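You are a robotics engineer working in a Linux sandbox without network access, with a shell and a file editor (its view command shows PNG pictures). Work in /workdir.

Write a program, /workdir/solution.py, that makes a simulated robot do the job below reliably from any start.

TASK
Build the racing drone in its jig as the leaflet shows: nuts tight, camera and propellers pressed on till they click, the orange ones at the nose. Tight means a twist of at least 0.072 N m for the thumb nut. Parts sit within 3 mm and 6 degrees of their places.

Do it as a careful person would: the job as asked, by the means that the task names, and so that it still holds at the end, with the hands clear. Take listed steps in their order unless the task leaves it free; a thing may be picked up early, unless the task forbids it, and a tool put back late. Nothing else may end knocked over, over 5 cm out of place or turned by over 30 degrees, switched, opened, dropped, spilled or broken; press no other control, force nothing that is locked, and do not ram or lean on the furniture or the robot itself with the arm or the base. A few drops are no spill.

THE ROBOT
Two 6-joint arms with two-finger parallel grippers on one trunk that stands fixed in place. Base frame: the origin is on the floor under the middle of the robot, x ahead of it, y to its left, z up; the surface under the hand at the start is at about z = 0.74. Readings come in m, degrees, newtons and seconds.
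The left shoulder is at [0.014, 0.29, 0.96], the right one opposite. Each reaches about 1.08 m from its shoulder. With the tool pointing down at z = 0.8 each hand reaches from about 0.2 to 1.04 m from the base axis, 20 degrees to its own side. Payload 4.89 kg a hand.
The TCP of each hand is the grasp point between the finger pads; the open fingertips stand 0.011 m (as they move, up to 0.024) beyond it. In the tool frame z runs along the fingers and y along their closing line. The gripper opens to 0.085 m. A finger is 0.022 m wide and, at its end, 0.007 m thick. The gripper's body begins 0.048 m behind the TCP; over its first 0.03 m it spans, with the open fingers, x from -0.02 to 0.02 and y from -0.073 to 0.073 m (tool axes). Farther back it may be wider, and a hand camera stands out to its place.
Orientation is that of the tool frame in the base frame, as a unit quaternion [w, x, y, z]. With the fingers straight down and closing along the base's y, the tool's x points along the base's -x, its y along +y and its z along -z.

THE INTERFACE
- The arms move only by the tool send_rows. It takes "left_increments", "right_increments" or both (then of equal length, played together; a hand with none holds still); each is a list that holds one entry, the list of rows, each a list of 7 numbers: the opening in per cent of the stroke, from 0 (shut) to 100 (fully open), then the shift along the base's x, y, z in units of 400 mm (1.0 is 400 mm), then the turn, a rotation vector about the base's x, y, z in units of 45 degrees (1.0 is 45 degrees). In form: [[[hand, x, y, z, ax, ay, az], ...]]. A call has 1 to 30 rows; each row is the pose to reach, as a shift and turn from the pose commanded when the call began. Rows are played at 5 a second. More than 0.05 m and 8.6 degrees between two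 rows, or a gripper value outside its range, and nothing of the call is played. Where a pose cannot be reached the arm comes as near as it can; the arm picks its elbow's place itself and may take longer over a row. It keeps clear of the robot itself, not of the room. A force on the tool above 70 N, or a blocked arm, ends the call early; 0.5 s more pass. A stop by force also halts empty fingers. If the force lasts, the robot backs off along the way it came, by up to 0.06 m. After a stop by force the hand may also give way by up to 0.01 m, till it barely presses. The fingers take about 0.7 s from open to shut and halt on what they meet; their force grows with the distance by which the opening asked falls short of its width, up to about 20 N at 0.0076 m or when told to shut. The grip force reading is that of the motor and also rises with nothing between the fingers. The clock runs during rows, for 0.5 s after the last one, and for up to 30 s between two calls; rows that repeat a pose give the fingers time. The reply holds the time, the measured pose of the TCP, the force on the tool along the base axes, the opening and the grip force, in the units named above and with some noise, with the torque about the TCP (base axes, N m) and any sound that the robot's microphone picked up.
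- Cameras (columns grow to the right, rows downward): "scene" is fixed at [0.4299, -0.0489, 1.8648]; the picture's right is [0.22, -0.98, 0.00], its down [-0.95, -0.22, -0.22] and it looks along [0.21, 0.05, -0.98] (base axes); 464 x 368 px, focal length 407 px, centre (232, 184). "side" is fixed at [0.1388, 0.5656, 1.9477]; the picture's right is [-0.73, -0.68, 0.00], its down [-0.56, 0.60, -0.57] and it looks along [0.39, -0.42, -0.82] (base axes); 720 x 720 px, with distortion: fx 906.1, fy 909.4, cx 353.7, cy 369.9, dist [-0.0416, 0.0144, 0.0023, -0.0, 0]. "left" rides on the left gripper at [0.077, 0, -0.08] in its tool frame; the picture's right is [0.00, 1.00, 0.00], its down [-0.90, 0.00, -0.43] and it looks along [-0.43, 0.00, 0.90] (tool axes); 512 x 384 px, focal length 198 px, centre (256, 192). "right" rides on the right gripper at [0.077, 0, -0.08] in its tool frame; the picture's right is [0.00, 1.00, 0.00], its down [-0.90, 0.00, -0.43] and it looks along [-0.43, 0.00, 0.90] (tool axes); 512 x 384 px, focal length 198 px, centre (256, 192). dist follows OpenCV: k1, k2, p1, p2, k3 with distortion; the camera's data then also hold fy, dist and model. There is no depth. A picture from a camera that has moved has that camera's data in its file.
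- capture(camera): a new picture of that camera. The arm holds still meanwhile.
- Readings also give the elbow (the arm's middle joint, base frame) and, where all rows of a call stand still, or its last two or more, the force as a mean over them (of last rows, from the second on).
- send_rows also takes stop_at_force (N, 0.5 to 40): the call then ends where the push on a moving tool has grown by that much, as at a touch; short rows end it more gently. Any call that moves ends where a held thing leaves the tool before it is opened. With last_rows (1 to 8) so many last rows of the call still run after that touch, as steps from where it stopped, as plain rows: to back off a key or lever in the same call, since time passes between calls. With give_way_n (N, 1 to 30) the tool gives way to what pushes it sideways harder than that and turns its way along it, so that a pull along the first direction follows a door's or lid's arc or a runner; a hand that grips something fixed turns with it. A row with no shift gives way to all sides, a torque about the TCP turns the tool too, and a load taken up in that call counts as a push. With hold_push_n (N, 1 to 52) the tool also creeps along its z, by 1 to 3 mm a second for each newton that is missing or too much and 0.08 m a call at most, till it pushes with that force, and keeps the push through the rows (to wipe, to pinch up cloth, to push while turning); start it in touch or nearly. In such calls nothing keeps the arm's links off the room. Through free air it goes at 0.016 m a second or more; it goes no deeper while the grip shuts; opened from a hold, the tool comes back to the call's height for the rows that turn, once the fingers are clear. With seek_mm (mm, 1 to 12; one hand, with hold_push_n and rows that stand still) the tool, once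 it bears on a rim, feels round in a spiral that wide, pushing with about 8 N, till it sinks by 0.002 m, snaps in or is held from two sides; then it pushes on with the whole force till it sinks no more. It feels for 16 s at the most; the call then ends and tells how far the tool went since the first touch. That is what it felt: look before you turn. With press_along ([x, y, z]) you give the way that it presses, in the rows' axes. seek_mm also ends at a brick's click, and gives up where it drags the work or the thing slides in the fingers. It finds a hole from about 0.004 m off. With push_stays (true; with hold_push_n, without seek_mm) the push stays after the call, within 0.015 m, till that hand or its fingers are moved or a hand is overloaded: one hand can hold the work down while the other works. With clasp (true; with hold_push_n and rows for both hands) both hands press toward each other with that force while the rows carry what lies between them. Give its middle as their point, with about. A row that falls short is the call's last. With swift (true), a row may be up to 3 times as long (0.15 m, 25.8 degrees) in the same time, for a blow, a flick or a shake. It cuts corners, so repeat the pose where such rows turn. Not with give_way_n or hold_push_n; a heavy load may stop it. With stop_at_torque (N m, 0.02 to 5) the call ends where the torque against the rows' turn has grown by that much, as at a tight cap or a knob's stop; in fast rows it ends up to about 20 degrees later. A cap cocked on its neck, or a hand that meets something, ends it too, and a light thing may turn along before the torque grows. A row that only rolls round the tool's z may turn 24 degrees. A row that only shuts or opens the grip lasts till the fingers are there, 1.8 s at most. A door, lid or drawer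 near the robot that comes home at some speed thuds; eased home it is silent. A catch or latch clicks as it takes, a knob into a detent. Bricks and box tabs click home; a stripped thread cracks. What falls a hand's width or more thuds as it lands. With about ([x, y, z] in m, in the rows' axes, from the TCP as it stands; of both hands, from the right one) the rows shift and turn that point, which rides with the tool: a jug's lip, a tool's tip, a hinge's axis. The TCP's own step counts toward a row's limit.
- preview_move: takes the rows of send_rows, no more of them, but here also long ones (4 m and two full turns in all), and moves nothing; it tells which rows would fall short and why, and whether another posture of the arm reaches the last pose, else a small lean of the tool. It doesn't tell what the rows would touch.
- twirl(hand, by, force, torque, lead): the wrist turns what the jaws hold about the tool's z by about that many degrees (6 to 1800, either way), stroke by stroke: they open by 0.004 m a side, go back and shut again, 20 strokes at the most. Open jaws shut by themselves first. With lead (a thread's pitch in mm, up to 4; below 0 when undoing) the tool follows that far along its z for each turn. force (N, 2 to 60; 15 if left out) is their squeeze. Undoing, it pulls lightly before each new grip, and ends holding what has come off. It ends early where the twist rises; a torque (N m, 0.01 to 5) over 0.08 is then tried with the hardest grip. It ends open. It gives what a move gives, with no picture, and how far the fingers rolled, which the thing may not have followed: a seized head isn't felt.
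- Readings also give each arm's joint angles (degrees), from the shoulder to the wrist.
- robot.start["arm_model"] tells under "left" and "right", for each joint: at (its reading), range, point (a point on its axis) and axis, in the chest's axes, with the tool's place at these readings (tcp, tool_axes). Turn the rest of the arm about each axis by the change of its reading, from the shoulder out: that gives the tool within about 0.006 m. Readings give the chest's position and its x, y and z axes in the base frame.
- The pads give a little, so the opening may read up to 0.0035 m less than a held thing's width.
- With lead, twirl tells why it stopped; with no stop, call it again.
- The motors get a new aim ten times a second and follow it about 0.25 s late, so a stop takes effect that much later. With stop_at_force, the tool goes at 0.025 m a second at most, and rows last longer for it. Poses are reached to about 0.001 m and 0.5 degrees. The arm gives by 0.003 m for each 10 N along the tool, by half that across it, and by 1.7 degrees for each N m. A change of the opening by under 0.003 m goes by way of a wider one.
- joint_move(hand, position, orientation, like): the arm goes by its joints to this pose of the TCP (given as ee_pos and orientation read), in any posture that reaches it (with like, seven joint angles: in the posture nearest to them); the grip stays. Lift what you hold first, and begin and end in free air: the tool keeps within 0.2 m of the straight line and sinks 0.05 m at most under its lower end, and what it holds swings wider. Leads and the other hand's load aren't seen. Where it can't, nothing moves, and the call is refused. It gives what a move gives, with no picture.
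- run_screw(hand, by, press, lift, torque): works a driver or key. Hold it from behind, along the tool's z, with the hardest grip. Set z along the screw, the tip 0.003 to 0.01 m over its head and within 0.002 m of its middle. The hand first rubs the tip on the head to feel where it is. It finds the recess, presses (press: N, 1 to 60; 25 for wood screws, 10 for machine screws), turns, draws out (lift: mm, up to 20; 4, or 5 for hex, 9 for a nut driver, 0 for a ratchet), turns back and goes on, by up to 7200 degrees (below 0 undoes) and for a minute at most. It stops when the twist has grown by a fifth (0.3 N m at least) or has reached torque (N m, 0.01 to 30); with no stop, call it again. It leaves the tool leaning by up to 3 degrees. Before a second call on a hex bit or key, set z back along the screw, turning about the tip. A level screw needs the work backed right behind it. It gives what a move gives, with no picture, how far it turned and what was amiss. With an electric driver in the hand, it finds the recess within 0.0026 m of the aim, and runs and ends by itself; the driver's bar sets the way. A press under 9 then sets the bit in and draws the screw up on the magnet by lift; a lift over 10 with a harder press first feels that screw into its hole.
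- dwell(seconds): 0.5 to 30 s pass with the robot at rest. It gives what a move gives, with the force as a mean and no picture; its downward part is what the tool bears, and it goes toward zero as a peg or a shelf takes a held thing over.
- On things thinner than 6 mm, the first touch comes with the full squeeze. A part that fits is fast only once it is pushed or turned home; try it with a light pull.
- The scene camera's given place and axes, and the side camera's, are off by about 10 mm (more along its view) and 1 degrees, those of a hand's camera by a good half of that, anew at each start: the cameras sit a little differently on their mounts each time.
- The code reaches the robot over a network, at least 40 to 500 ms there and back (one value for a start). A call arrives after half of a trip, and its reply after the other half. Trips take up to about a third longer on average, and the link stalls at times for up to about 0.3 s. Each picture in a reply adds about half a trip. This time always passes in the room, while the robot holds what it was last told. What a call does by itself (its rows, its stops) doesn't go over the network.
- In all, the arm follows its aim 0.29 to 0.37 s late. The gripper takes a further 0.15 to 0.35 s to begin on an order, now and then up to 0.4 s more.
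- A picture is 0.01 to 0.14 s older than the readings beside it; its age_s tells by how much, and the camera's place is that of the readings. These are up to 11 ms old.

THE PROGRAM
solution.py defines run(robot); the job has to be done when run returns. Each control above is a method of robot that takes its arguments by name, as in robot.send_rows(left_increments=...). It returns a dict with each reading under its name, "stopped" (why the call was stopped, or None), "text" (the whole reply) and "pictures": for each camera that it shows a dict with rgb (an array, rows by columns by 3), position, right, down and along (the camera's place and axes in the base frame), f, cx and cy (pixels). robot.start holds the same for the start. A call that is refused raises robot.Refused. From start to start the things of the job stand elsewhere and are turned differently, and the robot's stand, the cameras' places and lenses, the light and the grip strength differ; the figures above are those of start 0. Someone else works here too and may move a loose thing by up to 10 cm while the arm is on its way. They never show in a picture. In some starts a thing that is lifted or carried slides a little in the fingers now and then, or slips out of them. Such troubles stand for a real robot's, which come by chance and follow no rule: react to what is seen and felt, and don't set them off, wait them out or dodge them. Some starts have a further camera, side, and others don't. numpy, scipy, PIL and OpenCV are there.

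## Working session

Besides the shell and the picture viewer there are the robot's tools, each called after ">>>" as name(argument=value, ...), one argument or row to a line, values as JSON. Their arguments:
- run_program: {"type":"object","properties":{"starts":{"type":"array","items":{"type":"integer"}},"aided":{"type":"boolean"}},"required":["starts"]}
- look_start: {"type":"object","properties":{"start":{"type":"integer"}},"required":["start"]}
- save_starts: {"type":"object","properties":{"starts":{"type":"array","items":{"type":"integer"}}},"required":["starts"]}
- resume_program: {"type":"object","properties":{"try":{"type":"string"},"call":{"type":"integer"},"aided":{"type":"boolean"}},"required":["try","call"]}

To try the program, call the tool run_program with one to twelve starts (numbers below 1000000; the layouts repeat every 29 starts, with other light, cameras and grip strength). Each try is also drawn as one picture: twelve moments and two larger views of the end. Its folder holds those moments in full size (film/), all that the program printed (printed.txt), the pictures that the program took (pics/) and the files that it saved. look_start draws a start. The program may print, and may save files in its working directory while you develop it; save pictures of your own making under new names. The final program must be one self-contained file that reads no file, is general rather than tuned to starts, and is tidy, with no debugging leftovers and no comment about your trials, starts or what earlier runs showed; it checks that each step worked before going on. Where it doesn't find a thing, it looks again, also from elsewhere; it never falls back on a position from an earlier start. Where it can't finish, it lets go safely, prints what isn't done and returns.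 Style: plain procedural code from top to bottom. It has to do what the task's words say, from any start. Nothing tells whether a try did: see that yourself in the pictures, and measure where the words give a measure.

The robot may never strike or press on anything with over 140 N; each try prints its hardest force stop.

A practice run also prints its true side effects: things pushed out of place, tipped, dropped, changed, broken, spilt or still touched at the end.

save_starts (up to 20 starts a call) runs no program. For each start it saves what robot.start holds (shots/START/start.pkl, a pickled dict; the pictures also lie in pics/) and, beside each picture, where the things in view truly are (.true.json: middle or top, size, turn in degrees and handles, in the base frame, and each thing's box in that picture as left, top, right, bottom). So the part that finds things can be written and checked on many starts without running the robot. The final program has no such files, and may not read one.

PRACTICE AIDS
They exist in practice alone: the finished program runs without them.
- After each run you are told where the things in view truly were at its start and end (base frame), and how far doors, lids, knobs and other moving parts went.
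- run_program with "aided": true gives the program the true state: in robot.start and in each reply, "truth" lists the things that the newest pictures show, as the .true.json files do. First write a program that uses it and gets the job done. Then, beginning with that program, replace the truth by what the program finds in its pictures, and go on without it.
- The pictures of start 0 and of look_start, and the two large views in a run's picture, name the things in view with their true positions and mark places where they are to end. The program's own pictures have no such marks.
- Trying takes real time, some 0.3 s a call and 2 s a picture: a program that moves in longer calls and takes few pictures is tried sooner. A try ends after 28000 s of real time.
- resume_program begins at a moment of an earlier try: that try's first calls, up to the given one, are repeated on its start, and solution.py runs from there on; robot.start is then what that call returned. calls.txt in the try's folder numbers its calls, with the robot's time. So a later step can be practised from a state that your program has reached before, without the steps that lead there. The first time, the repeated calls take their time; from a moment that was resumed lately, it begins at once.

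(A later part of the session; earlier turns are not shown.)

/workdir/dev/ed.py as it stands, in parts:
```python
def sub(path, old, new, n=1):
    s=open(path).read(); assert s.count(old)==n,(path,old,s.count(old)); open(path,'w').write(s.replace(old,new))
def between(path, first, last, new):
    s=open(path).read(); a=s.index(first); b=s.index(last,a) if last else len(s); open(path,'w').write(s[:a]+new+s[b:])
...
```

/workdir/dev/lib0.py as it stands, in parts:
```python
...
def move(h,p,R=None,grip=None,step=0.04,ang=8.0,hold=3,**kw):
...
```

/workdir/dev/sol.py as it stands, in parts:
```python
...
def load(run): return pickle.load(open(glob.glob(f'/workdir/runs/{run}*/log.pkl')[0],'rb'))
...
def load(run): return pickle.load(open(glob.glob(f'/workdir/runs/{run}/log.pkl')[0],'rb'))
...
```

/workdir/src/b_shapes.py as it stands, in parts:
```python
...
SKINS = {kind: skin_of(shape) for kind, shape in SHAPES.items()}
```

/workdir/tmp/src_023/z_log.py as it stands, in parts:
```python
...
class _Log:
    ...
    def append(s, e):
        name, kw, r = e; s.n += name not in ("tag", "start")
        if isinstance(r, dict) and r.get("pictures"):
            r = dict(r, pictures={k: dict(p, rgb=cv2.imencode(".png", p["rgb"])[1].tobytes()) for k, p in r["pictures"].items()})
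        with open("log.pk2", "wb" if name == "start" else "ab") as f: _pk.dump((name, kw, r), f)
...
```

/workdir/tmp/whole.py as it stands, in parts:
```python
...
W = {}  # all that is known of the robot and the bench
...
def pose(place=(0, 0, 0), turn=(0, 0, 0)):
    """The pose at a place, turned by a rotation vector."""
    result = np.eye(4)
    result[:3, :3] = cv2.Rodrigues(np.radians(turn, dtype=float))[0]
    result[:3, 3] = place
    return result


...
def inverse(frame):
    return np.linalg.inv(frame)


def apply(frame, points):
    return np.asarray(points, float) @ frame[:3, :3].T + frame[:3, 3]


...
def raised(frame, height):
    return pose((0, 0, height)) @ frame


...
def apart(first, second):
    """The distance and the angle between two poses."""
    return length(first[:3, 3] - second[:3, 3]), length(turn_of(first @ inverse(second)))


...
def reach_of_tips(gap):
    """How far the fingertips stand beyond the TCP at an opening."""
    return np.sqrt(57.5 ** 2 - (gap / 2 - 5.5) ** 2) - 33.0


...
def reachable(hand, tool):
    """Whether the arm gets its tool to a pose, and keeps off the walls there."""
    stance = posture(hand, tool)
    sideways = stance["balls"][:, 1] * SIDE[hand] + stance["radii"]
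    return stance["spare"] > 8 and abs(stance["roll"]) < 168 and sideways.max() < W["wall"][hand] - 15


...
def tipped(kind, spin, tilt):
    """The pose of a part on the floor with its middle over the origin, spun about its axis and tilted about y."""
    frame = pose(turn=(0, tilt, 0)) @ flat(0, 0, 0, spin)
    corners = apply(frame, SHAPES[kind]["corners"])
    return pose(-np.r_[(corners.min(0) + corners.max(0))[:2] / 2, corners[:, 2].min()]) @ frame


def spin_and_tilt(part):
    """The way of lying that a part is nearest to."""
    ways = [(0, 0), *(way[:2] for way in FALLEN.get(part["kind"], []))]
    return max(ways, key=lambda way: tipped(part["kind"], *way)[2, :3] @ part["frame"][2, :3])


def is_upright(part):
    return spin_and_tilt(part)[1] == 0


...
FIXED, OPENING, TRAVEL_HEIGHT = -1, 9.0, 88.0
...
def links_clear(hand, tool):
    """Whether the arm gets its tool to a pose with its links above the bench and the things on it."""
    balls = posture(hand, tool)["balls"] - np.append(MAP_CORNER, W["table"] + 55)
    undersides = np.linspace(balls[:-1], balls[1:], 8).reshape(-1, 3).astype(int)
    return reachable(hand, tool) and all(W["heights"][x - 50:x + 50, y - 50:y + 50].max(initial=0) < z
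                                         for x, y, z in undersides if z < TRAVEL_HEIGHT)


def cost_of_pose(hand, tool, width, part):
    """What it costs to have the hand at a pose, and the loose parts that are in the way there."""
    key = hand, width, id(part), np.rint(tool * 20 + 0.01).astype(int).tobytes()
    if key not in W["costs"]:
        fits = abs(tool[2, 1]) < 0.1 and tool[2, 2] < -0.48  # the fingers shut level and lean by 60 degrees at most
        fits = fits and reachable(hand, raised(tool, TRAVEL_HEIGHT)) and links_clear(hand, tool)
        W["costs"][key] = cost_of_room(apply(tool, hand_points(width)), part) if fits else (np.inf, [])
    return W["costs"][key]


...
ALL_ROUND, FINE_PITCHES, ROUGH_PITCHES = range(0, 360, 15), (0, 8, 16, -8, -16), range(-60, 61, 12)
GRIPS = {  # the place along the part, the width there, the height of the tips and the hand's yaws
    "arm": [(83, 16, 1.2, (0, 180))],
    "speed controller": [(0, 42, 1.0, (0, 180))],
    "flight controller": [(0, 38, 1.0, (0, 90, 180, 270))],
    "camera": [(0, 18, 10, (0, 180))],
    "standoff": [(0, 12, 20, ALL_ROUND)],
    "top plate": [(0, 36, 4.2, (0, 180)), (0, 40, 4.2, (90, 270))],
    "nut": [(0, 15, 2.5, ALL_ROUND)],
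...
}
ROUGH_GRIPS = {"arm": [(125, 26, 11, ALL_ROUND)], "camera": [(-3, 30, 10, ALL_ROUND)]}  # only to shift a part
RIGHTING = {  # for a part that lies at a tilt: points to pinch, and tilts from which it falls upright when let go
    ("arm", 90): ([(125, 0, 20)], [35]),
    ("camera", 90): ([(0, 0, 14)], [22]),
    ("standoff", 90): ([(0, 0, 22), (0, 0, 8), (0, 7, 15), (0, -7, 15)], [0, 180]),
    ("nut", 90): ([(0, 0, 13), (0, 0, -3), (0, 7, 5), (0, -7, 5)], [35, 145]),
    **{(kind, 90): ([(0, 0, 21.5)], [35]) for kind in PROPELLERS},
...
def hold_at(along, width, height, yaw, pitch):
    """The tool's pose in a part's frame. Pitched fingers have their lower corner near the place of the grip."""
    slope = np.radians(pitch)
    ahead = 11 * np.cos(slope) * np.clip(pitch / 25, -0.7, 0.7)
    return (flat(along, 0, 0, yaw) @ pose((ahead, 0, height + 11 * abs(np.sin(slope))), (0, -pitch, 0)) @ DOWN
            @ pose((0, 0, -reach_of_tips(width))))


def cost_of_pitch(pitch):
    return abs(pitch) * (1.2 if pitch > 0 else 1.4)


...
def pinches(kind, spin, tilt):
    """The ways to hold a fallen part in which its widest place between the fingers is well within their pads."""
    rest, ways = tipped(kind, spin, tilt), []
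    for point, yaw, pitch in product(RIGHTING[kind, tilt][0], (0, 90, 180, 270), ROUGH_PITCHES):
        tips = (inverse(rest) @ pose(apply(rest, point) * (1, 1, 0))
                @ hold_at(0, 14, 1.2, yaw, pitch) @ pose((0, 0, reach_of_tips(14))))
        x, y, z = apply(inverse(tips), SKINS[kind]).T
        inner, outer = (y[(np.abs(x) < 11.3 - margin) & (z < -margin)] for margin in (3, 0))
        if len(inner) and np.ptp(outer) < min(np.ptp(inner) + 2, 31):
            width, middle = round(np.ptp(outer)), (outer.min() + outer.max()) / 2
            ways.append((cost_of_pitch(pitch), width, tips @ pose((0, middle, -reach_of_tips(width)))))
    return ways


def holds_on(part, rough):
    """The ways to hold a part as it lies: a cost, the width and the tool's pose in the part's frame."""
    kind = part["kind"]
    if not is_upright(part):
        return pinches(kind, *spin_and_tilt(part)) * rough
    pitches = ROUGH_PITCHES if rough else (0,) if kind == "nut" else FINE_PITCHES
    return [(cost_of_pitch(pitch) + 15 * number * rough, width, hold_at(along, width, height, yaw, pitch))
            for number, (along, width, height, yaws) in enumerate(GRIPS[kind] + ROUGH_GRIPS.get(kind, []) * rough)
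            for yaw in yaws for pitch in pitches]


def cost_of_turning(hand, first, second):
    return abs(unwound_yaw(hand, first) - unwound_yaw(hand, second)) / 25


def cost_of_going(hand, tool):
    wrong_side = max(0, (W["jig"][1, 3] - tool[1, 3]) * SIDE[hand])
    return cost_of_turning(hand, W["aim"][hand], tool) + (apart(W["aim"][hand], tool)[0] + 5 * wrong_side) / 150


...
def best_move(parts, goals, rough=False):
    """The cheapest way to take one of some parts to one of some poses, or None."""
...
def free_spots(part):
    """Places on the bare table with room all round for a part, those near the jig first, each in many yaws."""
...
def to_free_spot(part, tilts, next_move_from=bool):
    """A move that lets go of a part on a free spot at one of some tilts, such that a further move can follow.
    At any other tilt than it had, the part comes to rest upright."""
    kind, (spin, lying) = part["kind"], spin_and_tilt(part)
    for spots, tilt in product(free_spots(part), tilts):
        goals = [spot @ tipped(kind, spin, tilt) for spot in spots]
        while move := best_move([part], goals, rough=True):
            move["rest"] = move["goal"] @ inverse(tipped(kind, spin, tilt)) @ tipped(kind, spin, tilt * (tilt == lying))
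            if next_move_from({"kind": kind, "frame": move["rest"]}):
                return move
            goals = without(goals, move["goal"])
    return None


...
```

```bash
cd /workdir; cat dev/t43.py; cat dev/sol.py; cat dev/ed.py; for d in runs/023_* runs/019_*; do grep -B8 LOST $d/out.txt | grep -E "^MOVE|LOST|settled|touch" | cut -c1-110 | sed "s|^|$(basename $d) |"; done
```

```text
import sys,re; sys.path.insert(0,'/workdir/dev')
from sol import *
cases=pickle.load(open('tmp/falls.pkl','rb')); ims=[]; runs=sys.argv[1].split(','); res={}
for i,c in enumerate(cases):
    if c['run'][9:] not in runs: continue
    before=[res[j] for j in res if cases[j]['run']==c['run'] and res[j]['score']>0.3]
    W.update(c['W']); W['loose']=W['loose']+before; kind=c['kind']; pics=[dict(p,rgb=p['rgb'].astype(np.float32)) for p in c['pics']]
    old=[middle_of(p) for p in known_things() if p['kind'].split()[-1]==kind.split()[-1]]
    T=[t for p in pics for t in p['truth'] if kind.endswith(NAMES.get(t['name'],t['name'])) and all(length(1000*np.array(t['centre'])-o)>13 for o in old)]
    t=min(T,key=lambda t:length(1000*np.array(t['centre'][:2])-c['at'][:2])) if T else None
    true=None if t is None else 1000*np.array(t['centre'])
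    if t is None:
        b=[q for p in pics for q in blobs_of(p,news_in(p,kind)[SHAPES[kind]['colours'][0]]>0.6,40,2000)]
        if not b: print(i,c['run'],kind,'nothing'); continue
        near=min(b,key=lambda q:length(q[:2]-c['at'][:2]))
    else: near=true+(15,-15,0)
    t0=time.time(); part=locate(pics,kind,near); t1=time.time()-t0; g=part['frame']; res[i]=part
    sh=SHAPES[kind]; mid=(sh['corners'].min(0)+sh['corners'].max(0))/2
    print(i,kind[:8],'A' if part['askew'] else 'F','%.2f %.2f'%(part['score'],part['met']),np.rint(apply(g,mid)-W['jig'][:3,3]).astype(int),'tilt %.0f'%np.degrees(np.arccos(g[2,2].clip(-1,1))),*(('/',t['tilt'],'err %.1f'%length(apply(g,mid)-true)) if t else ()),np.array([p['rating'] for p in W['rated']]).round(1),'%.0fs'%t1,flush=True)
    ims.append(np.hstack([cv2.resize(overlay(p,[(sh,g)],size=130),(130,130)) for p in (pics*3)[:3]])); cv2.putText(ims[-1],str(i),(2,12),0,0.45,(0,255,255),1)
pickle.dump(res,open(f'tmp/found_{runs[0]}.pkl','wb'))
while len(ims)%4: ims.append(ims[0]*0)
cv2.imwrite(f'tmp/p{runs[0]}.png',np.vstack([np.hstack(ims[i:i+4]) for i in range(0,len(ims),4)]))
"""dev: loads the sources as one module and replays logs"""
import sys,glob,pickle,os,types,time
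sys.path.insert(0,'/workdir/dev')
_src=''.join(open(f).read() for f in sorted(glob.glob('/workdir/src/[a-w]_*.py')))
open('/workdir/tmp/whole.py','w').write(_src)
exec(compile(_src,'/workdir/tmp/whole.py','exec'))
from mont import mont
def tag(t): pass
np.set_printoptions(suppress=True,linewidth=190,precision=2)
def load(run): return pickle.load(open(glob.glob(f'/workdir/runs/{run}*/log.pkl')[0],'rb'))
def replay(run,fresh=True,starts=True,hook=None):
    L=load(run); P=[]; t=None; n=0
    for name,kw,rep in L:
        if name=='start':
            if fresh: begin(types.SimpleNamespace(start=rep))
            else: note(rep)
            if hook: hook()
            if starts and fresh:
                for h in HANDS:
                    if h in rep['pictures']: p=picture_of(h,rep['pictures'][h]); p.update(tag='start',n=0,truth=rep.get('truth'),gap=W['gap'][h]); P.append(p)
            continue
        if name=='tag': t=rep; continue
        n+=1
        if name=='capture':
            if kw['camera'] in HANDS:
                p=picture_of(kw['camera'],rep['pictures'][kw['camera']]); p.update(tag=t,n=n,truth=rep.get('truth'),gap=W['gap'][kw['camera']]); P.append(p); t=None
        elif 'left_ee_pos' in rep: note(rep)
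    return P
def old005():
    import logs
    begin(types.SimpleNamespace(start=pickle.load(open('/workdir/shots/0/start.pkl','rb'))))
    st=W['reply']; P=[]; mount0()
    for h in HANDS: picture_of(h,st['pictures'][h])
    for s in logs.snaps('005_start0'):
        note(s['at']); p=picture_of(s['hand'],s); p['tag']=s['tag']; p['gap']=W['gap'][s['hand']]; P.append(p)
    return P
def mount0():
    W['sighted']=set(HANDS)
    W['mount']['left']=pose((0.021,-3.513,9.685),(-0.594,-0.637,0.068)); W['mount']['right']=pose((0.096,5.373,2.088),(-0.172,-0.145,-0.023))
PAL=np.array([(255,0,255),(112,134,154),(60,0,0),(255,255,255),(150,150,150),(0,0,0),(255,0,0),(255,130,0),(255,230,0),(0,160,0),(0,220,220),(0,60,255),(140,40,200)],np.uint8)
def bgr(p): return np.ascontiguousarray(p['rgb'].clip(0,255).astype(np.uint8)[:,:,::-1])
def labels(p): return np.ascontiguousarray(PAL[p['colours']][:,:,::-1])
def overlay(p,items,size=400,pad=12,whole=False,img=None):
    """items: (shape,frame)"""
    im=bgr(p) if img is None else img
    if whole: lo,hi=np.array([0,0]),np.array([512,384])
    else:
        c=np.vstack([pixels_of(p,apply(f,s['corners'])) for s,f in items]); m=(c.min(0)+c.max(0))/2; r=min(np.ptp(c,axis=0).max()/2+pad,256)
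        lo,hi=np.rint(m-r).astype(int),np.rint(m+r).astype(int)
    sc=size/(hi-lo)[0]
    M=np.array([[sc,0,(0.5-lo[0])*sc-0.5],[0,sc,(0.5-lo[1])*sc-0.5]])
    im=cv2.warpAffine(im,M,(size,int(round((hi-lo)[1]*sc))),flags=cv2.INTER_CUBIC)
    for s,f in items:
        pts,found,ac,_=edges_of(p,s,f,lens_at(p),2)
        for q in found: cv2.circle(im,tuple(np.rint(M@np.r_[q,1]).astype(int).tolist()),1,(0,0,255),-1)
        for q in pixels_of(p,apply(f,pts)): cv2.circle(im,tuple(np.rint(M@np.r_[q,1]).astype(int).tolist()),1,(0,255,0),-1)
    return im
def xyz(f): return np.r_[f[:3,3],yaw_of(f)]
S10=[0,1,3,4,9,10,14,19,23,27]
def load(run): return pickle.load(open(glob.glob(f'/workdir/runs/{run}/log.pkl')[0],'rb'))
def startup(run):
    P=replay(run)
    i0=[i for i,p in enumerate(P) if p['tag']=='cal']; i1=[i for i,p in enumerate(P) if p['tag']=='survey']
    sc,W['jig']=best_of(spot_jig(p) for p in P[:i0[0]+1]); pics=[]
    for h,a,b in zip(HANDS,i0,i1):
        assert fit_mount(h,P[a:b]); pics=P[b:b+3]+pics+P[a:b]
    return pics
def benchpic(scale=0.5):
    im=np.zeros((*MAP_SIZE,3),np.uint8); im[np.kron(W['bare'],np.ones((CELL,CELL)))>0]=(120,90,60)
    b=W['bench']; im[b>0]=np.stack([np.minimum(b+60,255)]*3,-1)[b>0]
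    for t in known_things():
        for so in SHAPES[t['kind']]['solids']:
            c=(apply(t['frame'],so['corners'])[:,:2]-MAP_CORNER)[:,::-1]
            cv2.fillConvexPoly(im,cv2.convexHull(np.rint(c).astype(np.int32)),PAL[so['colour']][::-1].tolist())
    for h in HANDS: y=int(W['wall'][h]*SIDE[h]-MAP_CORNER[1]); cv2.line(im,(y,0),(y,1199),(0,0,255),2)
    return cv2.resize(im[::-1,::-1],None,fx=scale,fy=scale,interpolation=cv2.INTER_AREA)
import json
NAMES={'motor arm':'arm','push-on propeller':'propeller','thumb nut':'nut'}
def truth(s): return json.load(open(glob.glob(f'/workdir/shots/{s%29}/pics/*scene*.true.json')[0]))['things']
def compare(s):
    o=[]
    for t in truth(s):
        k=NAMES.get(t['name'],t['name']); c=1000*np.array(t['centre'])
        d=[middle_of(p)-c for p in W['loose'] if p['kind'].endswith(k)]
        d=min(d,key=length) if d else np.full(3,999.)
        if length(d)>(3 if k not in('arm','speed controller') else 7): o.append((k,c,d.round(1)))
    return o
def resume_at(run, ck):
    L=load(run); begin(types.SimpleNamespace(start=L[0][2]))
    W.update(pickle.load(open(f'/workdir/runs/{ck}.pkl','rb'))); W['bench']=np.kron(W['bench'],np.ones((4,4))).astype(np.float32)
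    return replay(run,fresh=False)

def load(run):
    d=f'/workdir/runs/{run}' if not run.startswith('/') else run
    if os.path.exists(d+'/log.pkl'): return pickle.load(open(d+'/log.pkl','rb'))
    L=[]; f=open(d+'/log.pk2','rb')
    while True:
        try: e=pickle.load(f)
        except EOFError: return L
        if isinstance(e[2],dict):
            for p in e[2].get('pictures',{}).values(): p['rgb']=cv2.imdecode(np.frombuffer(p['rgb'],np.uint8),1)
        L.append(e)
def sub(path, old, new, n=1):
    s=open(path).read(); assert s.count(old)==n,(path,old,s.count(old)); open(path,'w').write(s.replace(old,new))
def between(path, first, last, new):
    s=open(path).read(); a=s.index(first); b=s.index(last,a) if last else len(s); open(path,'w').write(s[:a]+new+s[b:])
A,B,C,D,E,F,G=('/workdir/src/'+n for n in ('a_base.py','b_shapes.py','c_sight.py','d_jig.py','e_stock.py','f_plan.py','g_work.py'))
023_start149   #118 t=208.7 r=3 touch 0.2 side [-0.42 -0.39]: err [0. 0. 0.] F [ 0.5  0.4 -0.2] T [0.0, 0.07, 0.0] gap 16.0
023_start149 MOVE arm left final 6 [586.38 227.28 740.   104.86] [0. 0.] tool [104.86   0.     0.  ] -> [716.78  19.97 764.
023_start149   #131 t=227.3 r=3 LOST: err [0. 0. 0.] F [-0.6  2.1  0.3] T [-0.13, -0.07, -0.02] gap 0.0 heard: thud stopped
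023_start149   #289 t=497.3 r=47 seek 0.3 side [-0.39 -0.34]: err [0. 0. 0.] F [ 0.5 -0.5  0.4] T [0.03, -0.01, -0.01] gap 
023_start149 MOVE top plate right final 7 [ 610.33 -368.04  740.    115.18] [0. 0.] tool [-64.82  -0.    -0.  ] -> [ 716.78
023_start149   #302 t=515.7 r=3 LOST: err [0. 0. 0.] F [ 0.3  1.1 -1.4] T [-0.01, -0.04, 0.01] gap 0.2 stopped in row 8 (ri
023_start150 MOVE standoff left final 10 [797.61  97.74 739.8   -5.  ] [0. 0.] tool [-5. -0. -0.] -> [650.86   4.26 770.2  
023_start150   #189 t=319.5 r=3 LOST: err [0. 0. 0.] F [1.  0.8 0.2] T [0.02, 0.02, 0.01] gap 0.0 heard: thud stopped in ro
023_start150   #299 t=522.1 r=6 touch 0.7 side [ 0.12 -0.13]: err [0. 0. 0.] F [-0.6  0.3  0.6] T [0.01, 0.03, 0.01] gap 11
023_start150 MOVE top plate right final 3 [ 410.85 -388.09  740.    159.3 ] [0. 0.] tool [-20.7  -0.   -0. ] -> [ 616.92  -
023_start150   #313 t=544.4 r=9 LOST: err [0. 0. 0.] F [ 0.1 -0.1  0.2] T [-0.01, -0.05, 0.0] gap 0.0 stopped in row 13 (ri
023_start157   #165 t=299.8 r=5 touch 0.5 side [ 0.37 -0.4 ]: err [0. 0. 0.] F [0.  0.3 1. ] T [-0.08, -0.03, -0.03] gap 16
023_start157 MOVE speed controller left final 18 [691.46 190.88 740.   -42.68] [0. 0.] tool [-42.68  -0.    -0.  ] -> [616.
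023_start157   #179 t=324.6 r=4 LOST: err [0. 0. 0.] F [ 0.6 -0.1  0.4] T [0.01, -0.04, -0.02] gap 0.2 stopped in row 10 (l
023_start157   #349 t=657.5 r=56 seek 0.7 side [ 0.22 -2.  ]: err [0. 0. 0.] F [0.3 0.1 0.6] T [0.01, 0.01, 0.0] gap 11.2 t
023_start157 MOVE top plate right final 7 [ 479.12 -180.9   740.     85.65] [0. 0.] tool [-4.35 -0.   -0.  ] -> [616.88 -29
023_start157   #364 t=680.3 r=2 LOST: err [0. 0. 0.] F [ 0.2 -0.2 -0.7] T [0.0, 0.02, 0.02] gap 0.0 stopped in row 7 (right
023_start157   #393 t=723.7 r=4 settled: err [0. 0. 0.] F [-0.1  0.  -0.1] T [-0.01, 0.02, 0.03] gap 0.0 stopped in row 4 (
023_start157   #394 t=726.7 r=10 touch 7.9 side [-0.08 -0.65]: err [0. 0. 0.] F [-0.7  0.1  1.4] T [-0.02, -0.02, 0.03] gap
023_start157   #394 t=726.7 r=10 LOST: err [0. 0. 0.] F [-0.7  0.1  1.4] T [-0.02, -0.02, 0.03] gap 0.0 stopped in row 11 (
023_start161   #269 t=462.3 r=7 touch 0.5 side [ 0.5  -0.91]: err [0. 0. 0.] F [ 0.8  0.5 -0.7] T [0.03, 0.03, -0.03] gap 1
023_start161 MOVE top plate right final 6 [ 455.93 -248.87  740.     73.48] [0. 0.] tool [-16.52  -0.    -0.  ] -> [666.77 
023_start161   #282 t=481.1 r=13 LOST: err [0. 0. 0.] F [-1.5 -0.8  0.9] T [0.14, -0.19, 0.01] gap 0.2 stopped in row 13 (r
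023_start161   #612 t=1276.9 r=3 LOST: err [0. 0. 0.] F [ 0.  -0.2  0.5] T [0.02, -0.04, -0.03] gap 0.1 heard: thud stopped
023_start163   #122 t=251.2 r=3 touch 0.5 side [ 0.21 -0.34]: err [0. 0. 0.] F [-0.2 -0.8  1.1] T [0.07, -0.09, 0.04] gap 1
023_start163 MOVE arm left final 14 [ 786.16  532.41  740.   -104.9 ] [0. 0.] tool [-104.9   -0.     0. ] -> [666.73  20.41
023_start163   #136 t=278.6 r=2 LOST: err [0. 0. 0.] F [ 0.4  0.1 -0.1] T [0.0, -0.03, 0.01] gap 0.0 stopped in row 1 (left
023_start163 MOVE standoff right final 12 [ 847.02 -318.31  741.78    5.  ] [0. 0.] tool [ 5.  0. -0.] -> [632.86  54.54 77
023_start163   #250 t=506.1 r=3 LOST: err [0. 0. 0.] F [-0.4  0.8  0.4] T [-0.05, -0.05, -0.01] gap 0.1 stopped in row 9 (r
019_start125   #277 t=496.5 r=10 touch 0.3 side [-0.24 -0.31]: err [0. 0. 0.] F [ 0.6 -0.4 -0.1] T [-0.01, -0.03, -0.01] ga
019_start125 MOVE standoff right final 20 [ 948.88 -248.82  739.8    -5.  ] tool [-5.   -0.7  -7.97] -> [750.78 -64.16 770.
019_start125   #293 t=521.0 r=3 LOST: err [0. 0. 0.] F [-0.9  0.3 -0.5] T [-0.06, -0.03, -0.01] gap 0.0 stopped in row 9 (r
019_start126 MOVE nut right final 13 [ 770.16 -357.19  739.3    -5.  ] tool [-125.   -0.    0.] -> [582.83  54.1  803.7   3
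019_start126   #391 t=675.0 r=3 LOST: err [0. 0. 0.] F [ 0.6 -1.9 -1.2] T [0.2, 0.09, -0.01] gap 0.0 stopped in row 10 (rig
```

View /workdir/tmp/p0.png

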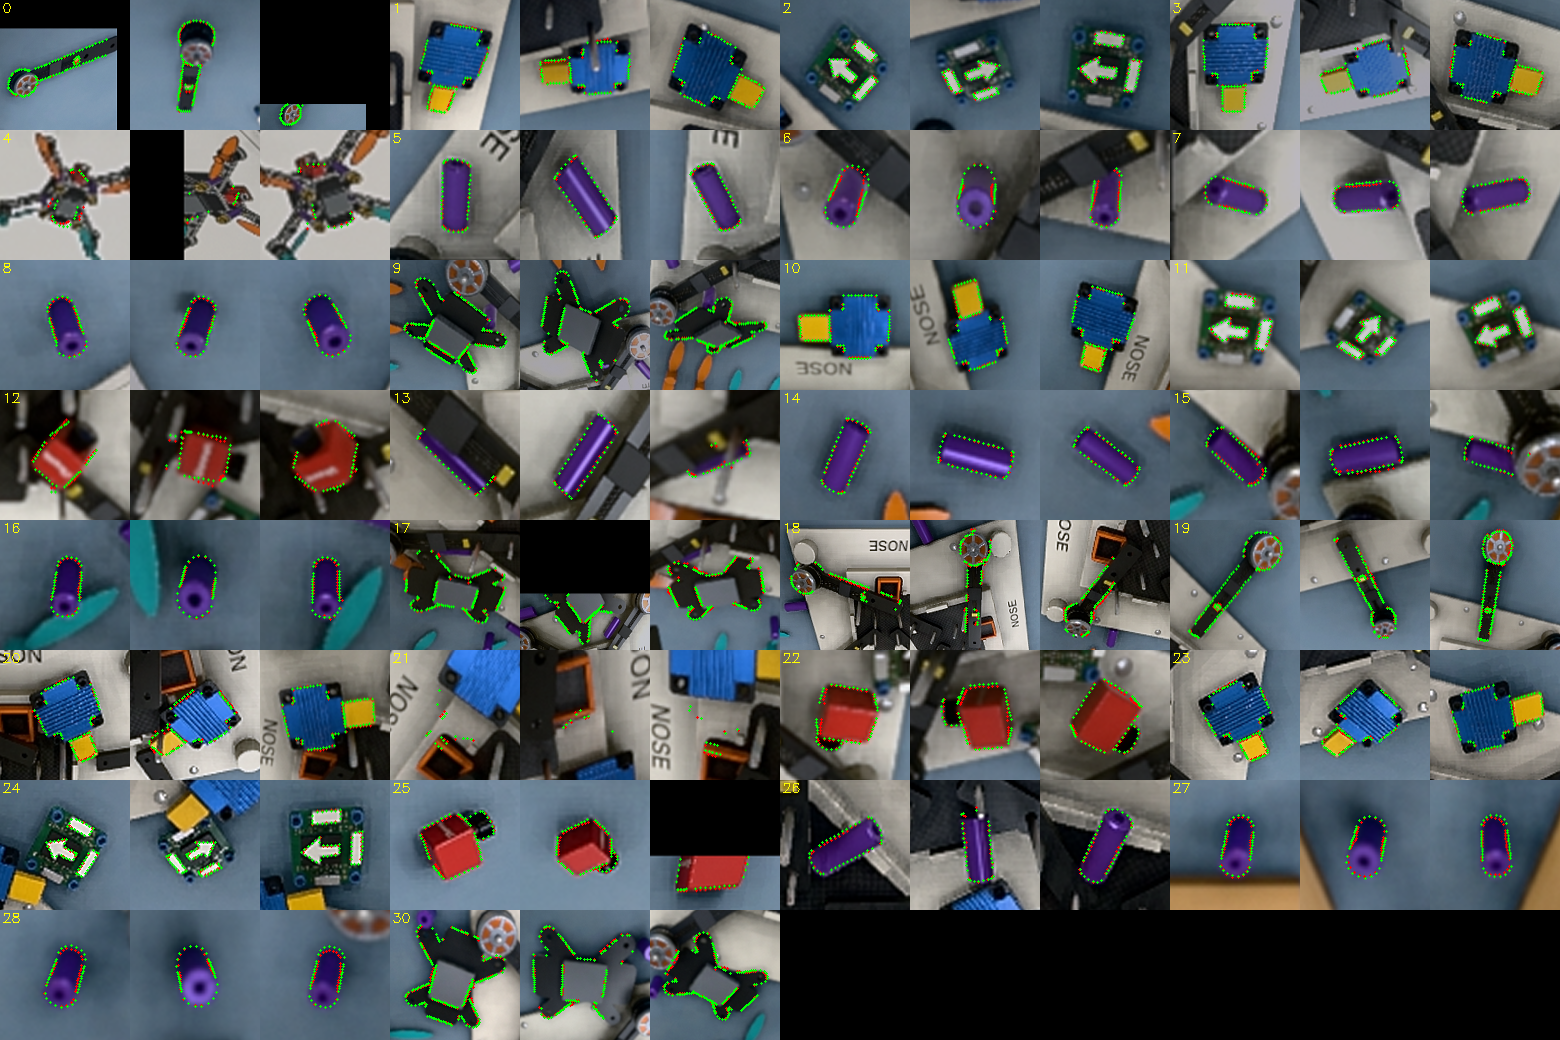

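```bash
cd /workdir; for d in runs/023_* runs/019_* runs/014_*; do awk -v r=$(basename $d) '/^MOVE/{k=$2" "$3} /load True/{if ($NF>1.0) print r, k, $0} /LOST/{print r, k, "LOST"}' $d/out.txt | cut -c1-130; done
```

```text
023_start125 arm left   load True [-0.13 -0.14  1.21] [-0.03  2.9   0.36] 0.73 px 1.65
023_start125 arm right   load True [-0.38  0.05  1.4 ] [-0.   -1.34  0.11] 0.78 px 1.37
023_start125 camera left   load True [1.09 0.1  0.83] [-0.1   1.99  0.16] 0.86 px 2.43
023_start125 camera left   load True [0.94 0.08 1.05] [-0.03  1.35 -0.03] 1.0 px 2.39
023_start125 teal propeller   load True [-0.37  0.32  1.53] [ 0.54  1.87 -3.4 ] 0.86 px 3.76
023_start125 teal propeller   load True [-0.14  0.16  1.46] [ 0.14  0.53 -3.25] 0.88 px 3.73
023_start126 arm left   load True [-1.35  0.03  2.79] [0.02 1.28 0.12] 0.64 px 1.36
023_start126 arm left   load True [-0.2  -0.03  0.66] [-0.12 -2.55 -0.08] 0.54 px 1.53
023_start126 standoff left   load True [-0.04 -0.57  0.31] [0.85 0.77 0.55] 0.88 px 1.18
023_start126 teal propeller   load True [-0.3   0.    1.01] [-0.08  0.86  7.07] 0.79 px 6.65
023_start126 teal propeller   load True [-0.51 -0.05  1.21] [-0.16  0.66  6.89] 0.84 px 6.53
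023_start126 teal propeller   load True [-0.61  0.35  2.71] [-0.27 -1.27 -3.54] 0.71 px 2.25
023_start126 teal propeller   load True [-0.12  0.2   1.55] [-0.04  1.12 -2.83] 0.72 px 2.49
023_start149 arm left LOST
023_start149 camera left   load True [-0.63 -0.   -0.61] [-0.08  0.13  1.32] 0.37 px 1.61
023_start149 top plate LOST
023_start150 camera left   load True [-0.54 -0.05 -0.62] [ 0.02  0.19 -0.15] 0.23 px 1.32
023_start150 standoff left LOST
023_start150 top plate LOST
023_start151 speed controller   load True [-0.21 -0.2  -0.52] [-0.07 -1.33 -0.59] 0.65 px 1.15
023_start152 camera left   load True [-0.58 -0.   -0.49] [-0.04  0.18  0.8 ] 0.41 px 1.25
023_start152 standoff left   load True [-0.65  0.09 -0.5 ] [-0.03  0.08 -0.08] 1.0 px 1.11
023_start152 standoff right   load True [-1.27 -0.03 -0.98] [-0.04  1.53  0.27] 1.0 px 2.02
023_start152 standoff right   load True [-0.84 -0.06 -0.87] [ 0.08  0.39 -0.45] 1.0 px 1.71
023_start157 arm left   load True [-0.79  0.16  2.15] [ 0.06  1.09 -0.16] 0.65 px 1.24
023_start157 arm left   load True [-1.   -0.08  2.48] [0.04 0.73 0.29] 0.59 px 1.21
023_start157 speed controller LOST
023_start157 speed controller   load True [1.09 0.01 1.48] [-0.14  4.03  0.19] 0.71 px 3.93
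023_start157 speed controller   load True [ 0.83 -0.02  1.2 ] [0.06 3.28 0.11] 0.87 px 3.13
023_start157 top plate LOST
023_start157 top plate LOST
023_start158 arm left   load True [ 0.08 -0.1   0.79] [-0.06  2.25  0.19] 0.7 px 1.15
023_start158 camera left   load True [1.45 0.09 1.17] [-0.02  0.03  0.46] 0.8 px 3.08
023_start158 camera left   load True [ 0.76 -0.05  1.8 ] [ 0.03 -0.3  -0.23] 1.0 px 2.85
023_start161 arm left   load True [ 0.29 -0.    1.31] [-0.01  1.21  0.08] 0.61 px 1.63
023_start161 arm left   load True [-0.33 -0.11  1.3 ] [-0.2  -0.79 -0.03] 0.64 px 1.02
023_start161 arm left   load True [ 0.17 -0.12  0.66] [-0.13 -0.96 -0.15] 0.63 px 1.08
023_start161 top plate LOST
023_start161 teal propeller LOST
023_start163 arm left LOST
023_start163 standoff right LOST
023_start163 orange propeller   load True [-1.72  0.12  2.23] [-0.45 -0.51 -0.21] 0.75 px 1.27
019_start116 standoff right   load True [ 0.33  0.03 -0.06] [ 0.05  2.8  -0.1 ] 0.72 px 1.09
019_start116 orange propeller   load True [-0.93 -0.04  0.56] [ 0.18 -0.91  0.15] 0.94 px 1.1
019_start117 camera left   load True [ 0.45 -0.    0.48] [ 0.03 -0.09 -0.44] 0.25 px 1.42
019_start117 teal propeller   load True [-0.78 -0.02  0.88] [-0.27  0.86  7.17] 0.89 px 5.99
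019_start117 teal propeller   load True [-0.57 -0.04  0.7 ] [-0.22  0.54  7.15] 0.89 px 5.95
019_start125 arm right   load True [-0.5   0.06  1.42] [-0.09 -1.46  0.18] 0.76 px 1.33
019_start125 flight controller   load True [ 1.23 -0.06  1.95] [-0.08  1.81  0.19] 0.85 px 3.45
019_start125 flight controller   load True [0.93 0.01 2.32] [-0.04  1.3   0.14] 0.96 px 3.45
019_start125 standoff right LOST
019_start126 arm left   load True [-0.31 -0.01  1.26] [-0.05 -3.23  0.33] 0.57 px 1.97
019_start126 arm left   load True [-0.14 -0.23  1.04] [ 0.24 -3.07  0.28] 0.72 px 2.3
019_start126 arm left   load True [-1.37  0.09  2.67] [ 0.08  1.39 -0.05] 0.65 px 1.39
019_start126 camera left   load True [1.56 0.04 1.07] [-0.02  2.2   0.52] 0.75 px 3.26
019_start126 camera left   load True [0.25 0.05 2.29] [-0.02  1.12  0.45] 0.96 px 2.74
019_start126 standoff left   load True [-0.08 -0.51  0.29] [0.67 0.61 0.84] 0.87 px 1.03
019_start126 standoff right   load True [ 0.22  0.48 -0.09] [-0.83  1.3  -0.52] 1.0 px 1.28
019_start126 top plate   load True [0.58 0.12 4.36] [-0.16  4.03 -0.03] 0.68 px 5.52
019_start126 top plate   load True [0.52 0.1  4.35] [-0.4   4.11 -0.16] 0.88 px 4.75
019_start126 nut right LOST
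019_start126 nut right   load True [ 0.27  0.14 -1.38] [-0.01 -0.52 -0.02] 1.0 px 1.21
019_start127 arm left   load True [-0.64  0.01  1.82] [-0.02  1.33  0.1 ] 0.61 px 1.23
019_start130 camera left   load True [-0.47 -0.02 -0.72] [ 0.03  0.3  -0.43] 0.32 px 1.46
019_start133 arm left   load True [0.01 0.07 2.29] [ 0.01 -1.89 -0.06] 0.53 px 1.81
019_start135 speed controller   load True [ 2.05  0.09 -2.03] [-0.02 -4.5   0.01] 0.67 px 3.05
019_start135 speed controller   load True [ 0.54 -0.07  1.15] [ 0.   -2.    0.27] 0.76 px 2.41
019_start139 camera left   load True [-0.45  0.   -0.38] [ 0.04  0.12 -0.83] 0.39 px 1.01
019_start139 standoff right   load True [ 1.46 -0.02  0.51] [ 0.02 -4.15  0.58] 0.89 px 1.64
014_start18 teal propeller   load True [-1.99 -0.02  1.95] [-0.26  1.37  0.61] 0.78 px 1.37
014_start18 orange propeller   load True [-1.64 -0.14  2.66] [-0.27 -1.43 -0.28] 0.79 px 1.16
014_start21 arm right   load True [ 0.83  0.03 -0.12] [ 0.02 -0.55 -0.01] 0.58 px 1.3
014_start22 arm left   load True [-0.09  0.06  1.39] [-0.01 -1.24  0.05] 0.52 px 1.1
014_start25 arm left   load True [-0.29  0.11  1.32] [ 1.29 -1.04  0.17] 0.53 px 1.17
014_start26 arm left   load True [ 1.16 -0.08 -0.58] [ 0.07 -0.01  0.24] 0.78 px 1.34
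014_start26 speed controller LOST
014_start28 speed controller   load True [0.62 0.03 0.28] [-0.09  1.83  0.01] 0.69 px 1.53
014_start43 camera left   load True [-1.31  0.   -1.3 ] [ 0.09  0.06 -1.43] 0.37 px 3.46
014_start43 camera left   load True [-0.52  0.   -0.51] [-0.    0.11  0.08] 0.39 px 1.37
014_start52 arm left   load True [-0.37 -0.03  1.68] [ 0.08 -4.22  0.05] 0.59 px 2.5
014_start52 arm left   load True [-0.29  0.05  1.28] [-0.39 -3.55 -0.08] 0.83 px 2.48
014_start52 speed controller   load True [ 1.09  0.1  -2.3 ] [ 0.08 -1.07  1.16] 0.69 px 1.4
014_start56 camera left   load True [-0.37  0.   -0.63] [-0.01  0.69  0.35] 0.42 px 1.09
```

```bash
cd /workdir; diff -rq src tmp/src_023; cp -r src tmp/src_pre025
cat > tmp/e1.py <<'EOF'
import sys; sys.path.insert(0,'/workdir/dev')
from ed import *
# ---- planner
sub(F,'''        fits = abs(tool[2, 1]) < 0.1 and tool[2, 2] < -0.48  # the fingers shut level and lean by 60 degrees at most
        fits = fits and reachable(hand, raised(tool, TRAVEL_HEIGHT)) and links_clear(hand, tool)
''','''        fits = abs(tool[2, 1]) < 0.65 and tool[2, 2] < -0.48  # the fingers roll by 40 and lean by 60 degrees at most
        fits = fits and reachable(hand, raised(tool, TRAVEL_HEIGHT)) and links_clear(hand, tool)
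''')
sub(F,'''"top plate": [(0, 36, 4.2, (0, 180)), (0, 40, 4.2, (90, 270))],''','''"top plate": [(0, 36, 3.3, (0, 180)), (0, 40, 3.3, (90, 270))],''')
between(F,'ROUGH_GRIPS = {','RIGHTING = {','''ROUGH_GRIPS = {  # only to shift a part
    "arm": [(125, 26, 11, ALL_ROUND), (50, 16, 1.2, (0, 180))],
    "speed controller": [(0, 41, 3.5, (0, 180)), (32, 15, 2.5, (0, 180))],
    "flight controller": [(0, 38, 4, (0, 90, 180, 270))],
    "camera": [(-3, 30, 10, ALL_ROUND), (0, 18, 16, (0, 180))],
    "nut": [(0, 15, 5.5, ALL_ROUND)],
}
''')
sub(F,'''    ("camera", 90): ([(0, 0, 14)], [22]),
''','''    ("speed controller", 180): ([(0, 0, 0)], [60]),
    ("flight controller", 180): ([(0, 0, 0)], [60]),
    ("camera", 90): ([(0, 0, 14)], [22]),
    ("camera", 180): ([(0, 0, 6)], [90]),
''')
between(F,'''    rest, ways = tipped(kind, spin, tilt), []''','def holds_on','''    rest, widest, ways = tipped(kind, spin, tilt), max(31, GRIPS[kind][0][1] + 1), []
    for point, yaw, pitch, height in product(RIGHTING[kind, tilt][0], (0, 90, 180, 270), ROUGH_PITCHES, (1.2, 4)):
        tips = (inverse(rest) @ pose(apply(rest, point) * (1, 1, 0))
                @ hold_at(0, 14, height, yaw, pitch) @ pose((0, 0, reach_of_tips(14))))
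        x, y, z = apply(inverse(tips), SKINS[kind]).T
        inner, outer = (y[(np.abs(x) < 11.3 - margin) & (z < -margin)] for margin in (3, 0))
        if len(inner) and np.ptp(outer) < min(np.ptp(inner) + 2, widest):
            width, middle = round(np.ptp(outer)), (outer.min() + outer.max()) / 2
            ways.append((cost_of_pitch(pitch) + 30 * (height > 2), width,
                         tips @ pose((0, middle, -reach_of_tips(width)))))
    return ways


''')
sub(F,'''    kind = part["kind"]
    if not is_upright(part):
        return pinches(kind, *spin_and_tilt(part)) * rough
''','''    kind = part["kind"]
    if not rough and (part.get("askew") or not is_upright(part)):
        return []
    if not is_upright(part):
        return pinches(kind, *spin_and_tilt(part))
''')
sub(F,'''    return cost_of_turning(hand, W["aim"][hand], tool) + (apart(W["aim"][hand], tool)[0] + 5 * wrong_side) / 150
''','''    return (cost_of_turning(hand, W["aim"][hand], tool) + (apart(W["aim"][hand], tool)[0] + 5 * wrong_side) / 150
            + 60 * abs(tool[2, 1]))
''')
sub(F,'''    At any other tilt than it had, the part comes to rest upright."""
    kind, (spin, lying) = part["kind"], spin_and_tilt(part)
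    for spots, tilt in product(free_spots(part), tilts):
        goals = [spot @ tipped(kind, spin, tilt) for spot in spots]
        while move := best_move([part], goals, rough=True):
            move["rest"] = move["goal"] @ inverse(tipped(kind, spin, tilt)) @ tipped(kind, spin, tilt * (tilt == lying))
''','''    Unless it is let go on its side or as it lay, the part comes to rest upright."""
    kind, (spin, lying) = part["kind"], spin_and_tilt(part)
    for spots, tilt in product(free_spots(part), tilts):
        held, rest = tipped(kind, spin, tilt), tipped(kind, spin, tilt * (tilt in (90, lying)))
        goals = [spot @ held for spot in spots]
        while move := best_move([part], goals, rough=True):
            move["rest"] = move["goal"] @ inverse(held) @ rest
''')
EOF
python3 tmp/e1.py; cat dev/t38.py; python3 - <<'EOF'
import pickle
c=pickle.load(open('/workdir/tmp/falls.pkl','rb')); print(len(c), c[0].keys(), c[0]['W'].keys())
EOF
```

```text
Files src/b_shapes.py and tmp/src_023/b_shapes.py differ
Files src/e_stock.py and tmp/src_023/e_stock.py differ
Only in src: e_tilted.py
Only in src: x12.py
"""planner: how often a fallen part can be righted, over random places"""
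import sys; sys.path.insert(0,'/workdir/dev')
from sol import *
rng=np.random.default_rng(0)
for k,t in RIGHTING:
    for spin,tilt,_ in FALLEN[k]:
        if tilt==t: 
            P=pinches(k,float(spin),t); print(k,spin,t,len(P),sorted({w for _,w,_ in P}),sorted({round(c) for c,_,_ in P}))
for run in sys.argv[1:]:
    K,Q=pickle.load(open(f'/workdir/tmp/F{run}.pkl','rb')); W.clear(); W.update(K); W['bench']=np.kron(W['bench'],np.ones((4,4))).astype(np.float32); W['dropped']=True
    W['aim']={h:hand_pose((420,330*SIDE[h],1030)) for h in HANDS}
    L=list(W['loose'])
    for p in L:
        for spin,tilt,_ in FALLEN.get(p['kind'],[])[:2]:
            for _ in range(10):
                q={'kind':p['kind'],'score':.9,'frame':flat(*(middle_of(p)[:2]+rng.normal(0,20,2)),W['table'],yaw_of(p['frame'])+rng.normal(0,20) if p['kind'] not in('nut','standoff') else rng.uniform(0,360))@tipped(p['kind'],spin,tilt)}
                W['loose']=without(L,p)+[q]; draw_relief()
                if not struck_by(apply(raised(q['frame'],1),SKINS[q['kind']]),0,q): break
            t=time.time(); m=move_aside(q)
            print(run,q['kind'],spin,tilt,xyz(q['frame']).round(),'NONE' if m is None else (m['hand'],round(m['cost']),m['width'],'direct' if m['rest'][2,2]>.9 else 'shift',np.round(np.degrees(np.arccos([-(q['frame']@m['hold'])[2,2],-(m['goal']@m['hold'])[2,2]]).clip(0))).tolist(),len(m['in the way'])),round(time.time()-t,1))
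66 dict_keys(['run', 'kind', 'at', 'pics', 'W', 'ck']) dict_keys(['jig', 'built', 'loose', 'table', 'mount', 'offsets', 'sighted', 'root', 'wall', 'bare', 'bench', 'aim', 'dropped'])
```

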